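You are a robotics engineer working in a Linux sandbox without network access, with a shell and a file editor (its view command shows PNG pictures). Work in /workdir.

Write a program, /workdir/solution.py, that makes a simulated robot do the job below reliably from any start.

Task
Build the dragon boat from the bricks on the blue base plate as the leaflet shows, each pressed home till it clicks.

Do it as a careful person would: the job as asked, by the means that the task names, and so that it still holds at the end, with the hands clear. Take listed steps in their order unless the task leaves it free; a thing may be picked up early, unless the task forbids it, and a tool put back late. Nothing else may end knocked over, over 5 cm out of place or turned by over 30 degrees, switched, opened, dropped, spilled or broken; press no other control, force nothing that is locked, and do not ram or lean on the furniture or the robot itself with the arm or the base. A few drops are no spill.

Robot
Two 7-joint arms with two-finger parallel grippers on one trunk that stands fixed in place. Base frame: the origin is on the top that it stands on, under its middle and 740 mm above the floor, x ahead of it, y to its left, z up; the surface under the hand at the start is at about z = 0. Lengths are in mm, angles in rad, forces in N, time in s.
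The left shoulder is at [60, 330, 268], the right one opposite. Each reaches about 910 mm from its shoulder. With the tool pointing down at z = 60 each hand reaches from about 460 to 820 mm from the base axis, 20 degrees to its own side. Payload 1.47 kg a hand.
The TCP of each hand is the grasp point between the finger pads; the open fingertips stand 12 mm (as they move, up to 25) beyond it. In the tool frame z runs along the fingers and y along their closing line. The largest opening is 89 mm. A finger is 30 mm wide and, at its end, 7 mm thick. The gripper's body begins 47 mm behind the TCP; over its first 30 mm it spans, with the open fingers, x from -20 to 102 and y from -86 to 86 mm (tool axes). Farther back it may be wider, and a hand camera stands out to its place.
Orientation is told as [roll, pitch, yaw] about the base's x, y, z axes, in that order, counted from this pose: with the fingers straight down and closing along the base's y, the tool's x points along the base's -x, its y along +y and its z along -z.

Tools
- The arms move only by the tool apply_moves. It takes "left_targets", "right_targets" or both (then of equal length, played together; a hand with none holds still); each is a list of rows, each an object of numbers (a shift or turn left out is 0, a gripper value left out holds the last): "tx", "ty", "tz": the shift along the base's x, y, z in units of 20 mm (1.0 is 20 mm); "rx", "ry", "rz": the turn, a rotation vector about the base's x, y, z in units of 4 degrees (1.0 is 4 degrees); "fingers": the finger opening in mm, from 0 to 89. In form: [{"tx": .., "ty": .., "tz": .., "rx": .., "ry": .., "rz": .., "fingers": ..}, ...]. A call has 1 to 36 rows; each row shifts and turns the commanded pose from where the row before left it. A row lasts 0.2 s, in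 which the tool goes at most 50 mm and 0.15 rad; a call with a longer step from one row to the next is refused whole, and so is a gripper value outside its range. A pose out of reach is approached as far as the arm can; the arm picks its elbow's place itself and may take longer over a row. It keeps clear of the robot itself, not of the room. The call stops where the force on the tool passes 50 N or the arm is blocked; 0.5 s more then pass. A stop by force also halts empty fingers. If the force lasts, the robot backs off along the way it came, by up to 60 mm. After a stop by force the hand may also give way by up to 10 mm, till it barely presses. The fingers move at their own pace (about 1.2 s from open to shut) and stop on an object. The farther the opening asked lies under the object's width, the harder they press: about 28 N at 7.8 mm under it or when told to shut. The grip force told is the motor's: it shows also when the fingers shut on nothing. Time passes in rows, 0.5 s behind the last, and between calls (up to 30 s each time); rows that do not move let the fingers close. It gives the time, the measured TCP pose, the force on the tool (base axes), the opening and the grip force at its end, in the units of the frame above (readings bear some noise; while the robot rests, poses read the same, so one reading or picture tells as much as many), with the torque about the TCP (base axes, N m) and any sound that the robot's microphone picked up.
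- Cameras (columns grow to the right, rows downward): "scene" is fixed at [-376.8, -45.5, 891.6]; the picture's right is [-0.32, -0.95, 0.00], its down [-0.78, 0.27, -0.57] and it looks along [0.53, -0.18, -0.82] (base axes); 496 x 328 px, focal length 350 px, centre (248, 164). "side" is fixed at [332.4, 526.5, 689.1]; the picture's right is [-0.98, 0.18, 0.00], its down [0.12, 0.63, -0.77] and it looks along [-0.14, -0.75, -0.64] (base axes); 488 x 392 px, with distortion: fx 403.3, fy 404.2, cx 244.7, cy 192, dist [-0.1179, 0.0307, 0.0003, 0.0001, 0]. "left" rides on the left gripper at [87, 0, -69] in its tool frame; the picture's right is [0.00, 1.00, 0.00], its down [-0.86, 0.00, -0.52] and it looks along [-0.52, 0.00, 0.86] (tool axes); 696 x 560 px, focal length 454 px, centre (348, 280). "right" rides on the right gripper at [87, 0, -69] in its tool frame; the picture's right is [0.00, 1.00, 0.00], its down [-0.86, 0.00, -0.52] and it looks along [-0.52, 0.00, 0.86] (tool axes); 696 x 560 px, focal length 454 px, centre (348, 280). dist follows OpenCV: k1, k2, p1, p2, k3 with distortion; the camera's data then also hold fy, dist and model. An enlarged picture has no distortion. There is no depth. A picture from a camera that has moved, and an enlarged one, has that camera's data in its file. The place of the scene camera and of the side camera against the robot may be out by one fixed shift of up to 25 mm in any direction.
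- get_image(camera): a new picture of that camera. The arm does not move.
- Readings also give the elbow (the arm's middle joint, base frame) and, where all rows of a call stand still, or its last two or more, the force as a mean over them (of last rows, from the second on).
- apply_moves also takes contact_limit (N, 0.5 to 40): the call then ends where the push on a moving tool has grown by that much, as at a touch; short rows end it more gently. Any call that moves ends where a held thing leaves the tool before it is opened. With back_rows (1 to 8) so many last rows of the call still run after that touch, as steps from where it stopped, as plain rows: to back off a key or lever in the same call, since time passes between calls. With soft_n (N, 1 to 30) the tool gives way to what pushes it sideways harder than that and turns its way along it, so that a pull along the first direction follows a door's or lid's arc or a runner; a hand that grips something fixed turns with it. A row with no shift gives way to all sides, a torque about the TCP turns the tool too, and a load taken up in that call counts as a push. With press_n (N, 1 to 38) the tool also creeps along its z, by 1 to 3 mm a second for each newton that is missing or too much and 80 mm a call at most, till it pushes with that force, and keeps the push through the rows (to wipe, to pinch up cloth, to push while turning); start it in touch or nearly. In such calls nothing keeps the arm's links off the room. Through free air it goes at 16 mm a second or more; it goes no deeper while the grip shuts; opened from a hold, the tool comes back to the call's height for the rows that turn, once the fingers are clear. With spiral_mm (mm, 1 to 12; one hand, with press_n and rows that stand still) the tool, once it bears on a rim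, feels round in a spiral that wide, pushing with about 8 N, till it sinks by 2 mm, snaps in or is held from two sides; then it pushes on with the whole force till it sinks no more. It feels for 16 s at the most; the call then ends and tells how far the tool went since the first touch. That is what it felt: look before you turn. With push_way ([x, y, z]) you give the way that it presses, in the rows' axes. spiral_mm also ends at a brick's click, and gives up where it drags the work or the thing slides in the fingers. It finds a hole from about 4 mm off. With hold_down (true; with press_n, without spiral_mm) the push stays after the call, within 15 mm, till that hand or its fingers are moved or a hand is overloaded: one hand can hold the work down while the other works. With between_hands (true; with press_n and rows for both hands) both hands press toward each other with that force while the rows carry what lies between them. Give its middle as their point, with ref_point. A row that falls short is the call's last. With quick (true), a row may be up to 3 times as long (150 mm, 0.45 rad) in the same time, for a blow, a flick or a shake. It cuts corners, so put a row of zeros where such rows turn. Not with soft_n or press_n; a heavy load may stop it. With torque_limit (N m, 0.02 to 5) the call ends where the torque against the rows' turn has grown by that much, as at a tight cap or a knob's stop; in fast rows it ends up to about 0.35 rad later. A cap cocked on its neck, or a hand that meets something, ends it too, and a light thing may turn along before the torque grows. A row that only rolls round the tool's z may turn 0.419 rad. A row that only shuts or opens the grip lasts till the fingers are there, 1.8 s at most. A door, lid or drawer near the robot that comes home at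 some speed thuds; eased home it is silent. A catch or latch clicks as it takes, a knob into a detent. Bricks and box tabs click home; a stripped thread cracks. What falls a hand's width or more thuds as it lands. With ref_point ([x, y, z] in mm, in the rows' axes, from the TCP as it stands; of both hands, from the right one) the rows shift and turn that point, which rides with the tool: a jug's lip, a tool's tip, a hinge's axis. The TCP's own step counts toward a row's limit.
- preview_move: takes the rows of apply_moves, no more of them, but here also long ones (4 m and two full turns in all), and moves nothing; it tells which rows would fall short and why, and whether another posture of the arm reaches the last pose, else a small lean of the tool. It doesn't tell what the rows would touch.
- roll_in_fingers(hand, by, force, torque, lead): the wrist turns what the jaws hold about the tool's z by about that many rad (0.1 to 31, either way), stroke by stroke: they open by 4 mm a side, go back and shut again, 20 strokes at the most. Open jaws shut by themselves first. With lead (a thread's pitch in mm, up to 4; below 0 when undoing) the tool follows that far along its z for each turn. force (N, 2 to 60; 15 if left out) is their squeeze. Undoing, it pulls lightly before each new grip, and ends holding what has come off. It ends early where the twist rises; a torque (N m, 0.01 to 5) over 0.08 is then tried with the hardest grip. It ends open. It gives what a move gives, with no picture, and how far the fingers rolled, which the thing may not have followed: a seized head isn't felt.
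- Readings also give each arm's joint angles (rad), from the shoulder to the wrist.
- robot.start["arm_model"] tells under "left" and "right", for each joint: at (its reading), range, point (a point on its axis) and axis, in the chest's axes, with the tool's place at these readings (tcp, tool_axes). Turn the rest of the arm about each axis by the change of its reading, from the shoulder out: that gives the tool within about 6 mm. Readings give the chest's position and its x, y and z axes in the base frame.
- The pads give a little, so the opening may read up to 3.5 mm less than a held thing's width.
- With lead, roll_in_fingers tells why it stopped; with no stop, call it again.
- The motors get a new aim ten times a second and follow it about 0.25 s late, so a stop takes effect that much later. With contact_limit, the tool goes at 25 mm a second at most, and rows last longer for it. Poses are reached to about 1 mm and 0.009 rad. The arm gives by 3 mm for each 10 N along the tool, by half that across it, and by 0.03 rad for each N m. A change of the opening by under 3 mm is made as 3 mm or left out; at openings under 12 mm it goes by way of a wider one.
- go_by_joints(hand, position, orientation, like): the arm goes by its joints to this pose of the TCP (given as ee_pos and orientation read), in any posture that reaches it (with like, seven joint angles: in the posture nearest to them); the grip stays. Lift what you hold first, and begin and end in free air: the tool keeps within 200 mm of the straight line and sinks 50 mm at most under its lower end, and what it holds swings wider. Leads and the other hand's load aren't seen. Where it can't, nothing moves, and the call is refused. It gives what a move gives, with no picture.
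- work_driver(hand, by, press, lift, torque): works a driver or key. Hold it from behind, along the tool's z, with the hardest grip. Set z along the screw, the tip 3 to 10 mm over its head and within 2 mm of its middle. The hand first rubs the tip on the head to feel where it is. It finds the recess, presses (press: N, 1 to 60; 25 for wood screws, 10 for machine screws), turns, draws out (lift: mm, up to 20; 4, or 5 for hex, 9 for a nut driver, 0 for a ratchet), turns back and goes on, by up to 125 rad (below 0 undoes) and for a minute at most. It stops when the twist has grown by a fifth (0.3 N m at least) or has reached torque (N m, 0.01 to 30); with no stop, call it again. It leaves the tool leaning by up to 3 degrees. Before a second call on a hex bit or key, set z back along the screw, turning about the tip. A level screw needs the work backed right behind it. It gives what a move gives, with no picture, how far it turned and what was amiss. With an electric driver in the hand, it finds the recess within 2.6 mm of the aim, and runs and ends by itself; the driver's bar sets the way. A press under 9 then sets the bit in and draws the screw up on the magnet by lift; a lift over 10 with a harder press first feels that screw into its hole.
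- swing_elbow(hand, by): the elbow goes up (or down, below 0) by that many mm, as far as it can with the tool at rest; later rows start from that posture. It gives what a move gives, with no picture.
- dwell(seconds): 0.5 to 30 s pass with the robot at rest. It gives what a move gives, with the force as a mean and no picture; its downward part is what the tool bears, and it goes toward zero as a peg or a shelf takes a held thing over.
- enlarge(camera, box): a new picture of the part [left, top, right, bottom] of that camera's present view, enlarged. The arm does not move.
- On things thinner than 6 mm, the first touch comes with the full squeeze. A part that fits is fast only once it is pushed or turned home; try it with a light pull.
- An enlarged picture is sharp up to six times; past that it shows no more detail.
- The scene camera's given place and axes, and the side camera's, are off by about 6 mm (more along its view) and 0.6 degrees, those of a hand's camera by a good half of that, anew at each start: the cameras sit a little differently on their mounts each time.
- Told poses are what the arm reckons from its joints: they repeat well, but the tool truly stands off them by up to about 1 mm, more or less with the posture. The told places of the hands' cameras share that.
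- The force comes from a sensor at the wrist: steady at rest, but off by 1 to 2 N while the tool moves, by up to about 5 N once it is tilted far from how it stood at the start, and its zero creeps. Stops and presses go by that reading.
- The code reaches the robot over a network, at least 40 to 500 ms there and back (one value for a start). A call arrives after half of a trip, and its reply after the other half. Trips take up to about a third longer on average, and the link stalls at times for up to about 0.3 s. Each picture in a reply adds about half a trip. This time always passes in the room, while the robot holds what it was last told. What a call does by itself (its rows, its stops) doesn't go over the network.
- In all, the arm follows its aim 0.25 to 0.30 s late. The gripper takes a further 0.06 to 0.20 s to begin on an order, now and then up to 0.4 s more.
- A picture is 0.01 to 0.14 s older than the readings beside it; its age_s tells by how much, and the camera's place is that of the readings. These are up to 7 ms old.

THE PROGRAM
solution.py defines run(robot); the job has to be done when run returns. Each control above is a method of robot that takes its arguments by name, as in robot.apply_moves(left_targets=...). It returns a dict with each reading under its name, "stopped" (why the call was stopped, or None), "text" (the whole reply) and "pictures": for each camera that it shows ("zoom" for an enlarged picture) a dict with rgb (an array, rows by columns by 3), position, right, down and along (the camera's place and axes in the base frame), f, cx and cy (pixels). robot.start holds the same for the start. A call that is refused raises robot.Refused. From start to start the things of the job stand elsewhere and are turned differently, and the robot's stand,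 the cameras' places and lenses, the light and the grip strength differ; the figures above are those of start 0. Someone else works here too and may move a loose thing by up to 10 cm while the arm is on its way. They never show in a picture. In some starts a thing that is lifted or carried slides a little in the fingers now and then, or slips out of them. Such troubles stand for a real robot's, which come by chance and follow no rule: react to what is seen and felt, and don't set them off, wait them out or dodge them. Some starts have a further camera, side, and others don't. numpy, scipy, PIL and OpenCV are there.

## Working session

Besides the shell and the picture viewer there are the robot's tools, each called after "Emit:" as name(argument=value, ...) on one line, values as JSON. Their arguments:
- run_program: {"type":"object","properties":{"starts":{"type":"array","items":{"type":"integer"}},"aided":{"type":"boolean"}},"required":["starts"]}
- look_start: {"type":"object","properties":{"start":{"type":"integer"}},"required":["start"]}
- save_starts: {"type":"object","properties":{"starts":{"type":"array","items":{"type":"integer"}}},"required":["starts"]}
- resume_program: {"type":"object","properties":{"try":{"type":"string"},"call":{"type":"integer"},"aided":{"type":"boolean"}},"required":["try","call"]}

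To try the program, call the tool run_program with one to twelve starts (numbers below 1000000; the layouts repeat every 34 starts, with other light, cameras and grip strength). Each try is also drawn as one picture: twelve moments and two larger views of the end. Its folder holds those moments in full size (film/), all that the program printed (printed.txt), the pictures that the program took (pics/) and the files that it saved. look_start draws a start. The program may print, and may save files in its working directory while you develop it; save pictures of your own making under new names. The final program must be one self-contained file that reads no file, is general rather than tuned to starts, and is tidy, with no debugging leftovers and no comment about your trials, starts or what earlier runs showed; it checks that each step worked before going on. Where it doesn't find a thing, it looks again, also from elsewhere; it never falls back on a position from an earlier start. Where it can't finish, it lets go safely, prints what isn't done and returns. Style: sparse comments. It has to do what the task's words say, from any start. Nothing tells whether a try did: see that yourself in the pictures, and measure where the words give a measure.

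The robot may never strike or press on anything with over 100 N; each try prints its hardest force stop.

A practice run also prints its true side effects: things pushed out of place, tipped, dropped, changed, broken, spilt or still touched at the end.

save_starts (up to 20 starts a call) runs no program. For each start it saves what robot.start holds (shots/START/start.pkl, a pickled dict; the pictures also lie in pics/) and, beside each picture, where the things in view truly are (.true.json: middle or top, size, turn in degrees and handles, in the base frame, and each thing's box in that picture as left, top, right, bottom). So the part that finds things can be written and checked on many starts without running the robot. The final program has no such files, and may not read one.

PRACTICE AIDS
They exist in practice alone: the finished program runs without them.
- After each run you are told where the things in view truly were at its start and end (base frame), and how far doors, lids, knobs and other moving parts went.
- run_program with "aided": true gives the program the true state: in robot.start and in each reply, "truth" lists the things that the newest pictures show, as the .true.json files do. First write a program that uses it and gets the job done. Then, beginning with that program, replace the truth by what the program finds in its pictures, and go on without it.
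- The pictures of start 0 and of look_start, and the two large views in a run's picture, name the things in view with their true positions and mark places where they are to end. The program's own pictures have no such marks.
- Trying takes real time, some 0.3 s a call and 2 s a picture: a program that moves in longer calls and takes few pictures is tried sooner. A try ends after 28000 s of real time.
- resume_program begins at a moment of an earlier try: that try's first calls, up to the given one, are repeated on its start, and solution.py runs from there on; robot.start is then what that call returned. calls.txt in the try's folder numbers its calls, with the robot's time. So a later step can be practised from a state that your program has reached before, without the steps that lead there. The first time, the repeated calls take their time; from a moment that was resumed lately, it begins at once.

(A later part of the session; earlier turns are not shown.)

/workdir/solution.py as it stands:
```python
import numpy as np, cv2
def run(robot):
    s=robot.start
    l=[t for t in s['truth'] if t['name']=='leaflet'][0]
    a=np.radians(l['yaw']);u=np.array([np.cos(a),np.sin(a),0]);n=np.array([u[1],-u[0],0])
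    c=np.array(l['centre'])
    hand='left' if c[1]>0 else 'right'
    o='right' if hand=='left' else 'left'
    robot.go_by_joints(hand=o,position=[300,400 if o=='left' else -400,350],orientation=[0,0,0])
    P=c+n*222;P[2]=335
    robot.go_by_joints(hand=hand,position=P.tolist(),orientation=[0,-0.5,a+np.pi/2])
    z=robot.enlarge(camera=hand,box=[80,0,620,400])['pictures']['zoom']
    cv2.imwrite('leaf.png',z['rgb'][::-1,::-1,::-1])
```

View /workdir/pics/a.png

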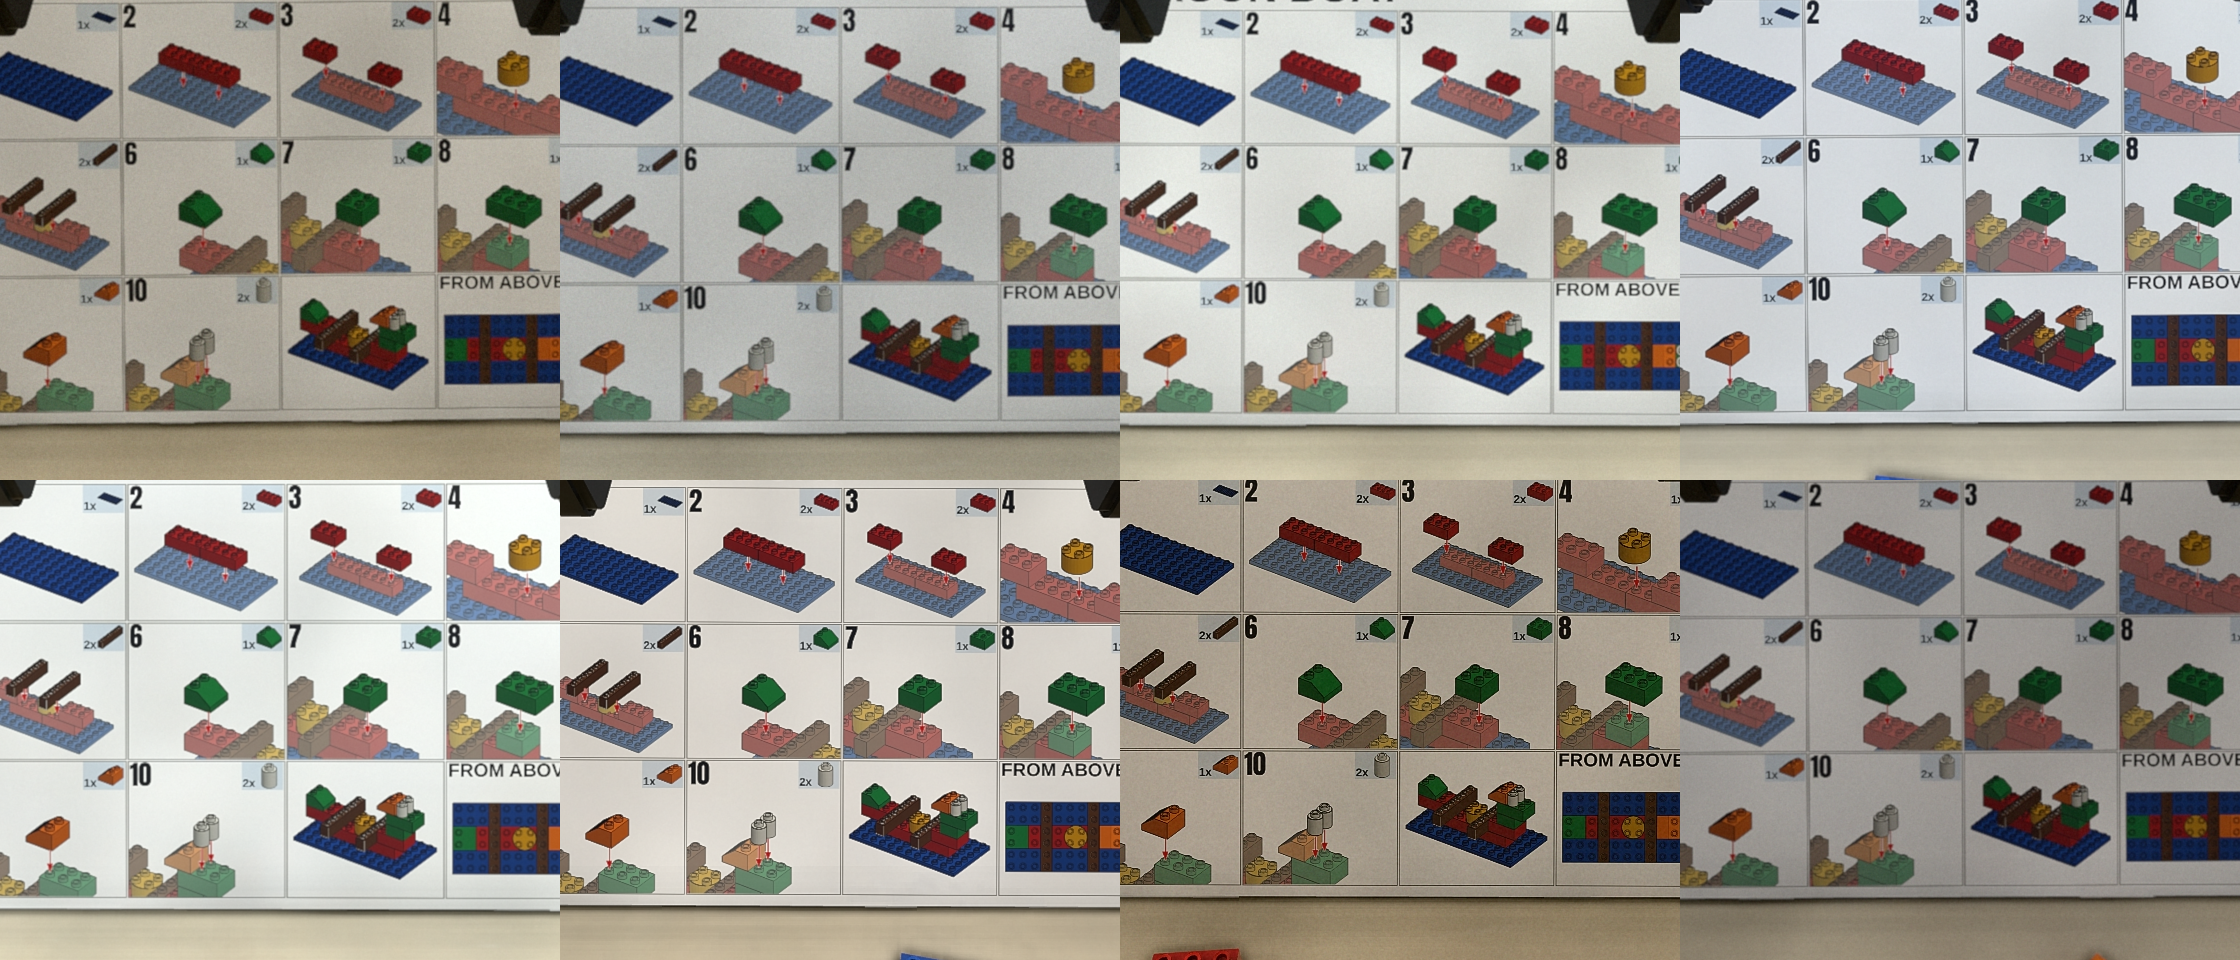

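```bash
cd /workdir; cat > exlib.py <<'E'
import numpy as np, cv2
from scipy.spatial.transform import Rotation as Rot
np.set_printoptions(precision=2,suppress=True,linewidth=200)
R0=np.diag([-1.,1,-1])
class H:
    def __init__(s,robot,hand):
        s.r=robot;s.h=hand;s.last=robot.start
    def g(s,k): return np.array(s.last[s.h+'_'+k])
    @property
    def p(s): return s.g('ee_pos')
    @property
    def R(s): return Rot.from_euler('xyz',s.g('orientation'))
    def rows(s,rows,**kw):
        s.last=s.r.apply_moves(**{s.h+'_targets':rows},**kw); return s.last
    def rel(s,d,w=(0,0,0),step=30,fingers=None,tail=0,**kw):
        d=np.array(d,float);w=np.array(w,float)
        n=int(max(1,np.ceil(np.linalg.norm(d)/step),np.ceil(np.linalg.norm(w)/0.12)))
        row=dict(zip(['tx','ty','tz','rx','ry','rz'],[*(d/n/20).tolist(),*(np.degrees(w)/n/4).tolist()]))
        if fingers is not None: row['fingers']=fingers
        return s.rows([row]*n+[{}]*tail,**kw)
    def to(s,p,e=None,**kw):
        w=(0,0,0) if e is None else (Rot.from_euler('xyz',e)*s.R.inv()).as_rotvec()
        return s.rel(np.array(p)-s.p,w,**kw)
    def go(s,p,e,**kw):
        s.last=s.r.go_by_joints(hand=s.h,position=list(map(float,p)),orientation=list(map(float,e)),**kw)
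    def grip(s,o): return s.rows([{'fingers':o},{},{}])
    def show(s,t=''):
        extra=[l for l in s.last['text'].split('\n') if not any(l.startswith(k) for k in ('time_s','left_','right_','chest','left joints','right joints'))]
        print(t,s.last['time_s'],s.p,s.g('orientation').tolist(),'F',s.g('ft_force'),'T',s.g('ft_torque'),'o',s.g('opening'),s.g('gripper_force'),s.last['stopped'],extra)
    def pic(s,name,box=None,cam=None):
        cam=cam or s.h
        r=s.r.get_image(camera=cam) if box is None else s.r.enlarge(camera=cam,box=box)
        p=list(r['pictures'].values())[0]
        cv2.imwrite(name+'.png',p['rgb'][...,::-1]); return p
def proj(p,X):
    d=np.array(X)-p['position']
    return np.array([p['cx']+p['f']*d@p['right']/(d@p['along']), p['cy']+p['f']*d@p['down']/(d@p['along'])])
E
cat > e1.py <<'E'
def run(robot):
    L=H(robot,'left');R=H(robot,'right')
    R.go([330,-330,300],[0,0,0])
    L.go([380,330,100],[0,0,0]);L.show()
    for o in (89,70,50,40,32,24,16,8,0):
        L.to([380,330,36],[0,0,0],fingers=o,tail=6);L.show(f'o{o}')
        L.rel([0,0,-30],step=1.5,contact_limit=3);L.show('   touch')
        if o in (32,0): L.pic(f'f{o}')
    L.to([380,330,60],[0,0,0],fingers=89,tail=3)
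    for d in ([1,0,0],[.5,0,0],[.2,0,0],[.2,0,0],[-.2,0,0],[-.2,0,0],[-.5,0,0],[0,.3,0],[0,.3,0],[0,-.3,0],[0,0,.3],[0,0,0],[30,0,0],[0,0,0],[-30,0,0],[0,0,0]):
        L.rel(d);L.show(str(d))
    L.go([300,251,70],[0,0,0]);L.pic('a');L.pic('az',[248,100,448,260])
    L.go([350,191,70],[0,0,0]);L.pic('b');L.pic('bz',[248,100,448,260])
    L.go([310,25,90],[0,0,0]);L.pic('c')
    L.go([310,25,70],[0,0,1.57]);
    p=robot.start['pictures']['scene'];u=proj(p,[310,25,170])
    L.pic('side',[int(u[0]-90),int(u[1]-70),int(u[0]+90),int(u[1]+70)],'scene')
E
cat exlib.py e1.py > solution.py
```

```text
(no output)
```

Emit:
run_program(starts=[6], aided=true)

```text
start 6: the program ran to its end; ended at 75 s after 49 calls; force stops 0; side effects: none; picture: runs/008_start6/film.png
truly, at the start (base frame, mm): blue base plate middle [287.0, 25.0, 5.0], turned -89.0 degrees; red two-by-four brick middle [134.0, 100.0, 12.0], turned -145.0 degrees; red two-by-four brick middle [273.0, 251.0, 12.0], turned -100.0 degrees; red two-by-three brick middle [319.0, -152.0, 12.0], turned 121.0 degrees; red two-by-three brick middle [175.0, 408.0, 12.0], turned 84.0 degrees; yellow round brick middle [352.0, -251.0, 12.0], turned -23.0 degrees; brown one-by-six brick middle [153.0, -155.0, 12.0], turned -54.0 degrees; brown one-by-six brick middle [244.0, 183.0, 12.0], turned -1.0 degrees; green two-by-two sloped brick middle [325.0, -322.0, 12.0], turned 135.0 degrees; green two-by-two brick middle [226.0, -302.0, 12.0], turned 128.0 degrees; green two-by-three brick middle [232.0, -199.0, 12.0], turned -18.0 degrees; orange two-by-two sloped brick middle [177.0, -422.0, 12.0], turned -153.0 degrees; white round brick middle [334.0, 191.0, 12.0], turned -92.0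 degrees; white round brick middle [199.0, 145.0, 12.0], turned -84.0 degrees; leaflet middle [537.0, -17.0, 133.0], turned -89.0 degrees
truly, at the end (base frame, mm): blue base plate middle [287.0, 25.0, 5.0], turned -89.0 degrees; red two-by-four brick middle [134.0, 100.0, 12.0], turned -145.0 degrees; red two-by-four brick middle [273.0, 251.0, 12.0], turned -100.0 degrees; red two-by-three brick middle [319.0, -152.0, 12.0], turned 121.0 degrees; red two-by-three brick middle [175.0, 408.0, 12.0], turned 84.0 degrees; yellow round brick middle [352.0, -251.0, 12.0], turned -23.0 degrees; brown one-by-six brick middle [153.0, -155.0, 12.0], turned -54.0 degrees; brown one-by-six brick middle [244.0, 183.0, 12.0], turned -1.0 degrees; green two-by-two sloped brick middle [325.0, -322.0, 12.0], turned 135.0 degrees; green two-by-two brick middle [226.0, -302.0, 12.0], turned 128.0 degrees; green two-by-three brick middle [232.0, -199.0, 12.0], turned -18.0 degrees; orange two-by-two sloped brick middle [177.0, -422.0, 12.0], turned -153.0 degrees; white round brick middle [334.0, 191.0, 12.0], turned -92.0 degrees; white round brick middle [199.0, 145.0, 12.0], turned -84.0 degrees; leaflet middle [537.0, -17.0, 133.0], turned -89.0 degrees
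ded pose now lies on the row's line, as far along as the tool got"]
o0 46.6 [379.7 330.1  35.6] [0.0, 0.0, -0.001] F [ 0.1  0.1 -0.2] T [-0.01  0.02 -0.01] o 0.0 21.7 None []
   touch 49.2 [379.3 330.6  24.3] [0.0, 0.0, -0.001] F [0.  0.5 0.9] T [ 0.    0.01 -0.01] o 0.0 22.5 stopped in row 10 (left hand): the force on the tool changed by as much as was asked; the commanded pose now lies on the row's line, as far along as the tool got ["stopped in row 10 (left hand): the force on the tool changed by as much as was asked; the commanded pose now lies on the row's line, as far along as the tool got"]
[1, 0, 0] 52.0 [381.  329.2  60. ] [-0.005, -0.002, 0.007] F [-0.1 -0.1  0. ] T [ 0.01  0.   -0.01] o 88.8 0.1 None []
[0.5, 0, 0] 52.9 [381.7 329.9  60.1] [-0.005, -0.002, 0.007] F [-0.2  0.   0. ] T [-0.01 -0.01 -0.01] o 88.8 0.1 None []
[0.2, 0, 0] 53.8 [381.7 330.   60.1] [-0.005, -0.002, 0.007] F [-0.1  0.   0. ] T [ 0.   -0.01 -0.01] o 88.8 0.1 None []
[0.2, 0, 0] 54.7 [382.2 329.   60. ] [-0.005, -0.002, 0.007] F [-0.1  0.1  0.1] T [-0.01 -0.01 -0.01] o 88.8 0.0 None []
[-0.2, 0, 0] 55.5 [382.2 329.1  60.1] [-0.005, -0.002, 0.007] F [0.  0.1 0.1] T [-0.01  0.01 -0.01] o 88.8 0.0 None []
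[-0.2, 0, 0] 56.4 [381.7 329.9  60. ] [-0.005, -0.002, 0.007] F [ 0.   0.  -0.1] T [0.   0.01 0.  ] o 88.8 0.1 None []
[-0.5, 0, 0] 57.4 [380.8 329.1  59.9] [-0.004, -0.002, 0.007] F [0.  0.1 0. ] T [-0.02  0.01  0.  ] o 88.8 0.1 None []
[0, 0.3, 0] 58.3 [380.8 329.1  59.9] [-0.005, -0.002, 0.007] F [0.  0.  0.1] T [-0.01  0.02  0.  ] o 88.8 0.0 None []
[0, 0.3, 0] 59.1 [381.8 329.7  59.8] [-0.005, -0.002, 0.007] F [-0.1  0.2  0. ] T [-0.03  0.    0.  ] o 88.8 0.1 None []
[0, -0.3, 0] 60.0 [381.7 329.7  59.8] [-0.005, -0.002, 0.007] F [-0.1  0.1  0.2] T [-0.02 -0.01  0.  ] o 88.8 0.1 None []
[0, 0, 0.3] 60.9 [381.7 329.7  59.9] [-0.005, -0.002, 0.007] F [-0.2  0.1  0. ] T [-0.02 -0.01  0.  ] o 88.8 0.1 None []
[0, 0, 0] 61.8 [381.7 329.7  59.9] [-0.005, -0.002, 0.007] F [-0.1  0.2  0.1] T [-0.03  0.    0.  ] o 88.8 0.1 None []
[30, 0, 0] 62.7 [411.2 329.5  60.3] [-0.005, 0.0, 0.007] F [ 0.  -0.1  0.1] T [0. 0. 0.] o 88.8 0.1 None []
[0, 0, 0] 63.6 [411.1 329.6  60.2] [-0.005, -0.002, 0.007] F [-0.1  0.1  0. ] T [-0.03 -0.01  0.  ] o 88.8 0.1 None []
[-30, 0, 0] 64.5 [381.7 329.5  59.7] [-0.005, -0.003, 0.007] F [0. 0. 0.] T [-0.02  0.02  0.  ] o 88.8 0.0 None []
[0, 0, 0] 65.4 [381.9 329.9  59.7] [-0.005, -0.002, 0.007] F [0. 0. 0.] T [-0.01  0.02  0.  ] o 88.8 0.1 None []
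```

```bash
cd /workdir; head -19 runs/008_start6/printed.txt | cut -c1-130; python3 - <<'E'
import cv2,numpy as np,glob
d='runs/008_start6/'
ims=[cv2.resize(cv2.imread(d+f+'.png'),(696,560)) for f in 'f32 az bz f0 c side'.split()]
cv2.imwrite('pics/a.png',np.vstack([np.hstack(ims[:3]),np.hstack(ims[3:])]))
E
```

```text
 4.1 [379.9 329.9  99.3] [0.002, 0.0, -0.002] F [0. 0. 0.] T [0.01 0.01 0.  ] o 88.8 0.1 None []
o89 6.6 [380.  330.2  36.8] [0.002, 0.0, -0.002] F [ 0.  -0.2  0.1] T [0.02 0.01 0.  ] o 88.8 0.1 None []
   touch 10.9 [380.5 329.5  12.2] [0.0, 0.0, -0.002] F [ 0.2 -0.7  1.2] T [-0.07  0.03  0.02] o 88.8 0.3 stopped in row 18 (left h
o70 13.1 [379.3 330.2  36. ] [0.0, 0.0, 0.007] F [0.  0.1 0. ] T [-0.03  0.01  0.  ] o 69.9 0.0 None []
   touch 16.4 [379.2 330.5  18.7] [0.0, 0.0, 0.007] F [ 0.  -0.5  1.1] T [0.04 0.01 0.01] o 69.9 0.1 stopped in row 13 (left hand)
o50 18.5 [380.5 330.2  35.8] [0.0, 0.0, -0.002] F [ 0.   0.  -0.1] T [0.01 0.   0.  ] o 49.7 0.1 None []
   touch 21.3 [380.7 330.4  23. ] [0.0, 0.0, -0.002] F [-0.3  0.2  0.9] T [-0.02  0.01  0.  ] o 49.7 0.1 stopped in row 11 (left h
o40 23.4 [379.7 329.1  36.1] [0.0, 0.0, -0.002] F [-0.1  0.1 -0.1] T [-0.02 -0.01 -0.01] o 39.6 0.0 None []
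   touch 26.1 [379.6 330.2  24.4] [0.0, 0.0, -0.001] F [-0.2  0.5  1.5] T [-0.03  0.02  0.  ] o 39.6 0.0 stopped in row 10 (left h
o32 28.1 [379.6 329.2  35.6] [0.0, 0.0, -0.001] F [-0.1  0.  -0.2] T [0.01 0.   0.  ] o 31.5 0.0 None []
   touch 30.6 [379.7 328.8  24.7] [0.0, 0.0, -0.001] F [0.4 0.  0.6] T [0. 0. 0.] o 31.5 0.0 stopped in row 9 (left hand): the for
o24 32.9 [380.2 330.9  36.2] [0.0, 0.0, -0.001] F [ 0.  -0.1 -0.2] T [ 0.01  0.02 -0.01] o 23.7 0.1 None []
   touch 35.4 [380.1 330.3  25.3] [0.0, 0.0, -0.001] F [0.1 0.2 0.8] T [-0.02  0.01  0.  ] o 23.7 0.0 stopped in row 9 (left hand)
o16 37.5 [380.7 330.7  36. ] [0.0, 0.0, -0.001] F [0.  0.1 0. ] T [ 0.    0.01 -0.02] o 15.6 0.1 None []
   touch 40.0 [380.4 330.3  25. ] [0.0, 0.0, -0.001] F [0.2 0.1 0.2] T [0.01 0.02 0.  ] o 15.6 0.0 stopped in row 9 (left hand): t
o8 42.0 [380.1 330.2  36.2] [0.0, 0.0, -0.001] F [-0.2  0.2  0.2] T [-0.03 -0.01  0.  ] o 7.1 0.0 None []
   touch 44.6 [380.2 330.   24.9] [0.0, 0.0, -0.001] F [0.1 0.  0.2] T [-0.01  0.02 -0.01] o 7.1 0.1 stopped in row 9 (left hand):
o0 46.6 [379.7 330.1  35.6] [0.0, 0.0, -0.001] F [ 0.1  0.1 -0.2] T [-0.01  0.02 -0.01] o 0.0 21.7 None []
   touch 49.2 [379.3 330.6  24.3] [0.0, 0.0, -0.001] F [0.  0.5 0.9] T [ 0.    0.01 -0.01] o 0.0 22.5 stopped in row 10 (left hand
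```

View /workdir/pics/a.png

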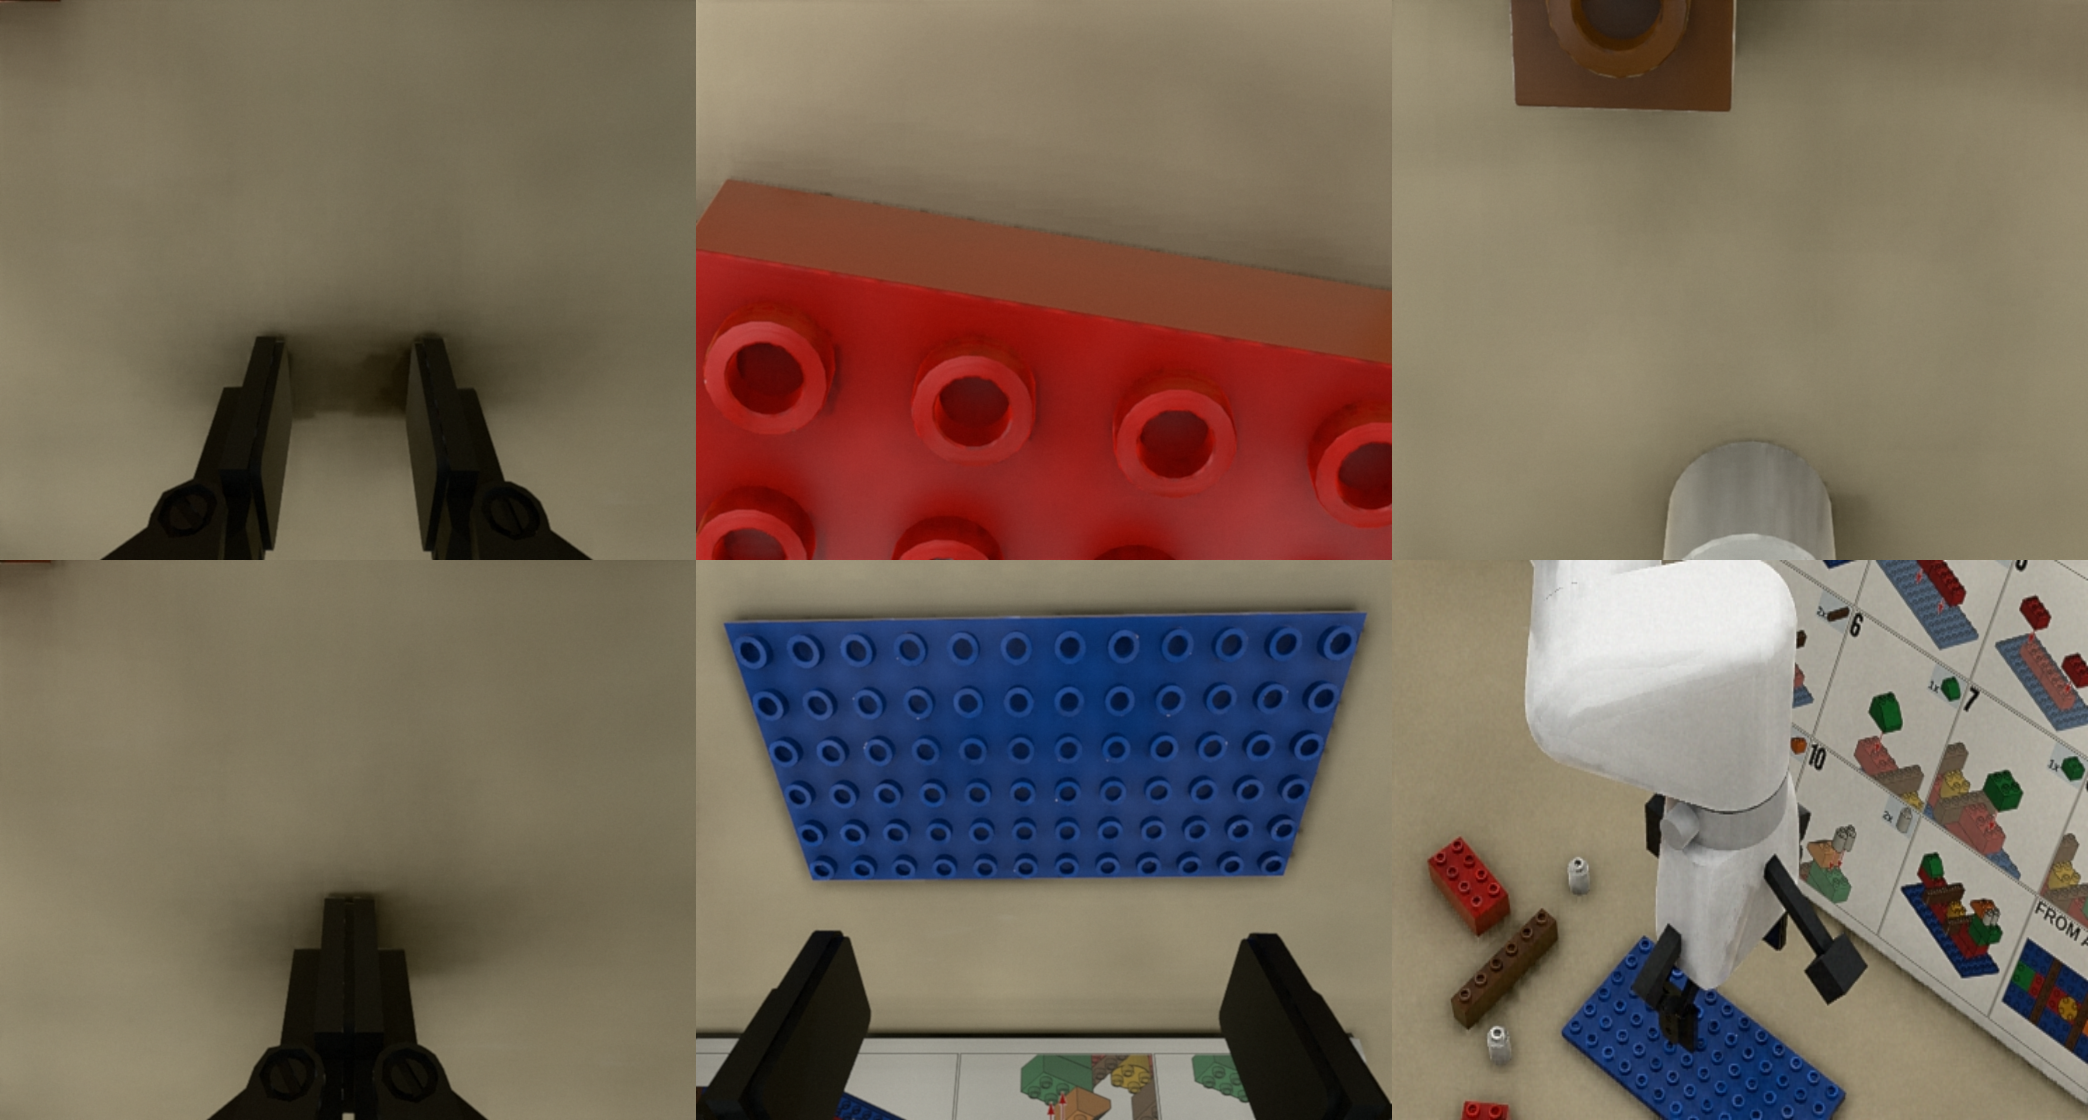

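```bash
cd /workdir
cat >> exlib.py <<'E'
def near(T,name,p):
    return min([t for t in T if name in t['name']],key=lambda t:np.linalg.norm(np.array(t['centre'][:2])-p[:2]))
def wrap(a,per=2*np.pi): return (a+per/2)%per-per/2
def settle(L,p,yaw,tol=.35):
    L.to(p,[0,0,yaw],tail=1)
    for i in range(6):
        if np.linalg.norm((L.p-p)[:2])<tol: break
        L.rel((np.array(p)-L.p)*.7)
def tr(L,name,p=None):
    T=L.r.get_image(camera='scene')['truth']
    for n in (name,'plate'):
        try:
            t=near(T,n,L.p if p is None else p);print('   ',t['name'],t['centre'],t['yaw'],t['tilt'],t['foot_top_z'],end=';')
        except ValueError: pass
    print()
E
cat > e2.py <<'E'
def run(robot):
    L=H(robot,'left');R=H(robot,'right')
    T=robot.start['truth'];pl=near(T,'plate',np.zeros(2));pa=np.radians(pl['yaw'])
    def P(c,r): return np.array(pl['centre'][:2])+(c-5.5)*16*np.array([np.cos(pa),np.sin(pa)])+(r-2.5)*16*np.array([-np.sin(pa),np.cos(pa)])
    R.go([330,-330,300],[0,0,0])
    for k,(q,col) in enumerate((([273,251],3.5),([134,100],7.5))):
        b=near(T,'two-by-four',np.array(q));a=wrap(np.radians(b['yaw']),np.pi)
        L.go([*b['centre'][:2],90],[0,0,a]);L.grip(50)
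        settle(L,[*b['centre'][:2],32],a);L.show('at');L.grip(0);L.show('grip')
        L.rel([0,0,60]);L.pic(f'held{k}');tr(L,'two-by-four')
        a=wrap(pa,np.pi);t=P(col,2.5)
        L.go([*t,90],[0,0,a]);settle(L,[*t,48],a);L.show('above');L.pic(f'above{k}');tr(L,'two-by-four')
        if k==0:
            for i in range(22):
                r=L.rel([0,0,-1],tail=2);L.show()
                if L.g('ft_force')[2]>40 or 'click' in r['text']: break
        else:
            L.rel([0,0,-8],step=1.5,contact_limit=3);L.show('touch')
            L.rows([{}]*5,press_n=30,spiral_mm=3);L.show('spiral')
        tr(L,'two-by-four')
        L.pic(f'down{k}')
        L.grip(50);L.rel([0,0,60]);tr(L,'two-by-four')
E
cat exlib.py e2.py > solution.py
```

```text
(no output)
```

Emit:
run_program(starts=[6], aided=true)

```text
start 6: the program ran to its end; ended at 95 s after 65 calls; force stops 0; side effects: none; picture: runs/009_start6/film.png
truly, at the start (base frame, mm): blue base plate middle [287.0, 25.0, 5.0], turned -89.0 degrees; red two-by-four brick middle [134.0, 100.0, 12.0], turned -145.0 degrees; red two-by-four brick middle [273.0, 251.0, 12.0], turned -100.0 degrees; red two-by-three brick middle [319.0, -152.0, 12.0], turned 121.0 degrees; red two-by-three brick middle [175.0, 408.0, 12.0], turned 84.0 degrees; yellow round brick middle [352.0, -251.0, 12.0], turned -23.0 degrees; brown one-by-six brick middle [153.0, -155.0, 12.0], turned -54.0 degrees; brown one-by-six brick middle [244.0, 183.0, 12.0], turned -1.0 degrees; green two-by-two sloped brick middle [325.0, -322.0, 12.0], turned 135.0 degrees; green two-by-two brick middle [226.0, -302.0, 12.0], turned 128.0 degrees; green two-by-three brick middle [232.0, -199.0, 12.0], turned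 -18.0 degrees; orange two-by-two sloped brick middle [177.0, -422.0, 12.0], turned -153.0 degrees; white round brick middle [334.0, 191.0, 12.0], turned -92.0 degrees; white round brick middle [199.0, 145.0, 12.0], turned -84.0 degrees; leaflet middle [537.0, -17.0, 133.0], turned -89.0 degrees
truly, at the end (base frame, mm): blue base plate middle [286.0, 31.0, 5.0], turned -90.0 degrees; red two-by-four brick middle [287.0, -5.0, 22.0], turned 90.0 degrees; red two-by-four brick middle [286.0, 60.0, 26.0], turned 90.0 degrees; red two-by-three brick middle [319.0, -152.0, 12.0], turned 121.0 degrees; red two-by-three brick middle [175.0, 408.0, 12.0], turned 84.0 degrees; yellow round brick middle [352.0, -251.0, 12.0], turned -23.0 degrees; brown one-by-six brick middle [153.0, -155.0, 12.0], turned -54.0 degrees; brown one-by-six brick middle [244.0, 183.0, 12.0], turned -1.0 degrees; green two-by-two sloped brick middle [325.0, -322.0, 12.0], turned 135.0 degrees; green two-by-two brick middle [226.0, -302.0, 12.0], turned 128.0 degrees; green two-by-three brick middle [232.0, -199.0, 12.0], turned -18.0 degrees; orange two-by-two sloped brick middle [177.0, -422.0, 12.0], turned -153.0 degrees; white round brick middle [334.0, 191.0, 12.0], turned -92.0 degrees; white round brick middle [174.0, 162.0, 12.0], turned -91.0 degrees; leaflet middle [537.0, -17.0, 133.0], turned -89.0 degrees
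16 0.1 ] o 31.5 28.5 None []
 39.9 [288.3  56.1  41.5] [0.002, -0.005, -1.551] F [-5.4  3.9 24.3] T [0.12 0.16 0.08] o 31.5 28.2 None []
 41.2 [288.3  56.   41.5] [0.002, -0.005, -1.551] F [-4.   2.9 25.6] T [0.11 0.2  0.02] o 31.5 28.1 None []
 42.5 [288.4  56.   41.4] [0.003, -0.005, -1.551] F [-4.9  3.6 28.2] T [ 0.08  0.2  -0.03] o 31.5 28.4 None []
 43.8 [288.2  55.8  40.7] [0.003, -0.007, -1.551] F [-5.4  3.4 28.7] T [ 0.09  0.19 -0.02] o 31.5 27.9 None []
 45.0 [288.4  55.6  40. ] [0.003, -0.007, -1.551] F [-5.5  3.6 28.6] T [ 0.05  0.19 -0.04] o 31.5 27.6 None []
 46.4 [288.6  55.4  39. ] [0.003, -0.007, -1.551] F [-6.   4.  30.1] T [ 0.08  0.21 -0.03] o 31.5 27.7 None []
 47.6 [288.6  55.3  38.9] [0.002, -0.007, -1.551] F [-6.2  4.2 30.8] T [ 0.09  0.22 -0.03] o 31.5 27.8 None []
    red two-by-four brick [289.0, 54.0, 22.0] 91.0 0 [10.0, 34.0];    blue base plate [289.0, 25.0, 5.0] -89.0 0 [0.0, 11.0];
    red two-by-four brick [289.0, 54.0, 22.0] 91.0 0 [10.0, 34.0];    blue base plate [289.0, 24.0, 5.0] -89.0 0 [0.0, 11.0];
at 57.5 [133.8 100.   31.6] [0.0, 0.0, 0.611] F [0.  0.1 0.1] T [-0.02  0.02  0.  ] o 49.7 0.1 None []
grip 59.4 [133.7  99.9  31.8] [-0.002, 0.0, 0.611] F [0.  0.1 0.5] T [-0.03  0.    0.01] o 31.5 28.0 None []
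    red two-by-four brick [134.0, 100.0, 72.0] -145.0 0 [60.0, 84.0];    blue base plate [289.0, 24.0, 5.0] -89.0 0 [0.0, 11.0];
above 72.2 [287.5  -4.1  44.6] [0.007, -0.012, -1.553] F [ 1.3 -0.5  9.4] T [-0.2  -0.03  0.03] o 31.5 27.4 None []
    red two-by-four brick [288.0, -6.0, 27.0] 91.0 15 [8.0, 47.0];    blue base plate [288.0, 33.0, 5.0] -90.0 0 [0.0, 11.0];
touch 73.8 [287.5  -3.8  44.5] [0.005, -0.012, -1.555] F [-0.1  0.3  1.1] T [-0.03  0.01  0.  ] o 31.5 27.7 stopped in row 3 (left hand): the force on the tool changed by as much as was asked; the commanded pose now lies on the row's line, as far along as the tool got ["stopped in row 3 (left hand): the force on the tool changed by as much as was asked; the commanded pose now lies on the row's line, as far along as the tool got"]
spiral 91.1 [286.   -6.2  44. ] [0.014, -0.024, -1.567] F [ 0.3 -2.4  8.1] T [-0.24  0.02  0.02] o 31.5 28.2 None ['the left tool went since the first touch: [-2.2, -1.1, -0.2]']
    red two-by-four brick [286.0, -8.0, 27.0] 90.0 15 [8.0, 47.0];    blue base plate [286.0, 31.0, 5.0] -90.0 0 [0.0, 11.0];
    red two-by-four brick [287.0, -5.0, 22.0] 90.0 0 [10.0, 34.0];    blue base plate [286.0, 31.0, 5.0] -90.0 0 [0.0, 11.0];
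```

```bash
cd /workdir; head -22 runs/009_start6/printed.txt | cut -c1-150; python3 - <<'E'
import cv2,numpy as np,glob
d='runs/009_start6/'
ims=[cv2.resize(cv2.imread(d+f+'.png'),(696,560)) for f in 'held0 above0 down0 above1'.split()]
cv2.imwrite('pics/a.png',np.vstack([np.hstack(ims[:2]),np.hstack(ims[2:])]))
E
```

```text
at 8.8 [272.9 250.7  31.7] [-0.002, -0.004, 1.398] F [-0.1  0.   0.1] T [ 0.01 -0.01  0.01] o 49.9 0.0 None []
grip 10.7 [273.  250.6  31.6] [-0.002, -0.004, 1.398] F [0.  0.  0.2] T [-0.01  0.    0.  ] o 31.5 27.7 None []
    red two-by-four brick [273.0, 252.0, 72.0] -100.0 0 [60.0, 83.0];    blue base plate [287.0, 25.0, 5.0] -89.0 0 [0.0, 11.0];
above 18.9 [286.3  56.8  47.9] [0.002, -0.002, -1.553] F [ 0.  -0.1  0. ] T [ 0.02  0.01 -0.01] o 31.5 28.4 None []
    red two-by-four brick [286.0, 55.0, 28.0] 91.0 0 [17.0, 40.0];    blue base plate [287.0, 25.0, 5.0] -89.0 0 [0.0, 11.0];
 20.6 [286.5  57.   46.7] [0.002, -0.002, -1.553] F [-0.1  0.   0. ] T [ 0.    0.   -0.01] o 31.5 28.0 None []
 21.9 [286.5  57.   46. ] [0.002, -0.002, -1.553] F [ 0.   0.  -0.1] T [-0.01  0.   -0.01] o 31.5 27.7 None []
 23.2 [286.5  57.   46. ] [0.002, -0.002, -1.553] F [-0.1 -0.1 -0.1] T [ 0.01 -0.01 -0.01] o 31.5 27.9 None []
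 24.5 [286.5  56.8  44.7] [0.002, -0.002, -1.553] F [0.  0.1 0. ] T [-0.02  0.01 -0.01] o 31.5 27.3 None []
 25.8 [286.2  56.8  43.5] [0.002, -0.002, -1.553] F [ 0.   0.  -0.1] T [-0.01  0.01 -0.01] o 31.5 27.7 None []
 27.0 [286.4  56.7  42.4] [0.002, -0.002, -1.553] F [ 0.1  0.1 -0.2] T [-0.02  0.03  0.  ] o 31.5 27.8 None []
 28.3 [286.4  56.6  42. ] [0.002, -0.002, -1.553] F [ 0.1 -0.1  1.9] T [0.05 0.06 0.  ] o 31.5 28.0 None []
 29.6 [286.6  56.6  41.9] [0.0, 0.0, -1.553] F [-0.2 -0.2  4.7] T [0.12 0.09 0.  ] o 31.5 27.7 None []
 30.9 [287.   56.5  42. ] [0.0, -0.002, -1.553] F [-1.7  1.7  8.5] T [-0.15  0.12 -0.05] o 31.5 27.2 None []
 32.2 [287.2  56.4  42. ] [0.002, -0.004, -1.553] F [-0.1  0.4  6.8] T [-0.08  0.09 -0.02] o 31.5 27.7 None []
 33.5 [287.5  56.5  42. ] [0.002, -0.005, -1.553] F [-0.5  0.1  8.8] T [-0.2   0.07 -0.02] o 31.5 27.8 None []
 34.8 [287.4  56.5  41.9] [0.002, -0.009, -1.553] F [ 0.   0.4 11.7] T [0.27 0.16 0.  ] o 31.5 27.2 None []
 36.1 [287.5  56.4  41.8] [0.002, -0.007, -1.552] F [-0.9  2.  13.9] T [-0.23  0.05 -0.03] o 31.5 27.7 None []
 37.3 [288.1  56.3  41.6] [0.002, -0.007, -1.552] F [-4.1  1.4 18.7] T [0.21 0.18 0.1 ] o 31.5 27.8 None []
 38.6 [288.2  56.2  41.5] [0.002, -0.005, -1.551] F [-4.2  3.4 21.5] T [0.08 0.16 0.1 ] o 31.5 28.5 None []
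 39.9 [288.3  56.1  41.5] [0.002, -0.005, -1.551] F [-5.4  3.9 24.3] T [0.12 0.16 0.08] o 31.5 28.2 None []
 41.2 [288.3  56.   41.5] [0.002, -0.005, -1.551] F [-4.   2.9 25.6] T [0.11 0.2  0.02] o 31.5 28.1 None []
```

View /workdir/pics/a.png

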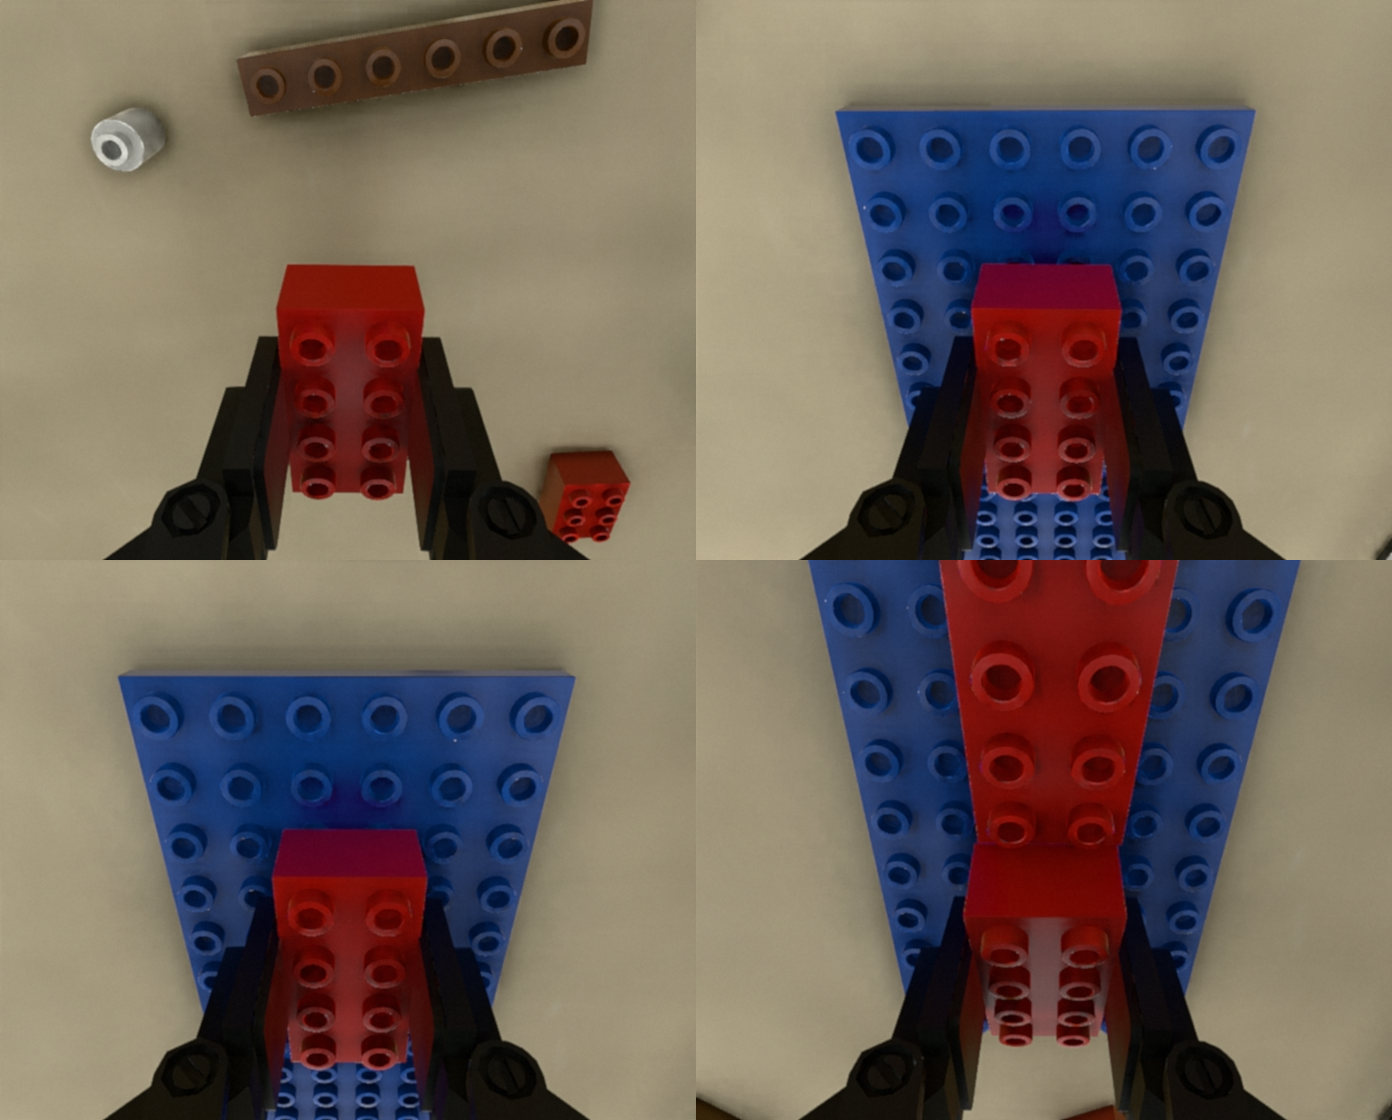

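```bash
cd /workdir
cat > e3.py <<'E'
import pickle
def run(robot):
    L=H(robot,'left');R=H(robot,'right');D=[]
    T=robot.start['truth'];pl=near(T,'plate',np.zeros(2));pa=np.radians(pl['yaw'])
    def snap(A,tag,box=None):
        r=robot.get_image(camera=A.h) if box is None else robot.enlarge(camera=A.h,box=box)
        D.append(dict(tag=tag,hand=A.h,pic=list(r['pictures'].values())[0],last={k:v for k,v in A.last.items() if k!='pictures'},truth=T))
    for A,O in ((L,R),(R,L)):
        sg=1 if A is L else -1
        O.go([250,-sg*400,350],[0,0,0])
        A.go([300,sg*330,150],[0,0,0])
        for o in (60,32,16,0,89):
            A.grip(o);snap(A,f'fing{o}')
        c=np.array(pl['centre'][:2])
        for yaw in (-.9,0,.9):
            A.go([*(c+25*np.array([np.cos(yaw),np.sin(yaw)])),100],[0,0,yaw]);snap(A,'plate')
        for t in T:
            c=np.array(t['centre'][:2])
            if 'brick' in t['name'] and c[1]*sg>0 and np.linalg.norm(c-[60,sg*330])>200 and np.linalg.norm(c)>170 and c[0]<370:
                try: A.go([*c,90],[0,0,0]);snap(A,t['name'])
                except robot.Refused as e: print(e)
    pickle.dump(D,open('D.pkl','wb'))
E
cat exlib.py e3.py > solution.py
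```

```text
(no output)
```

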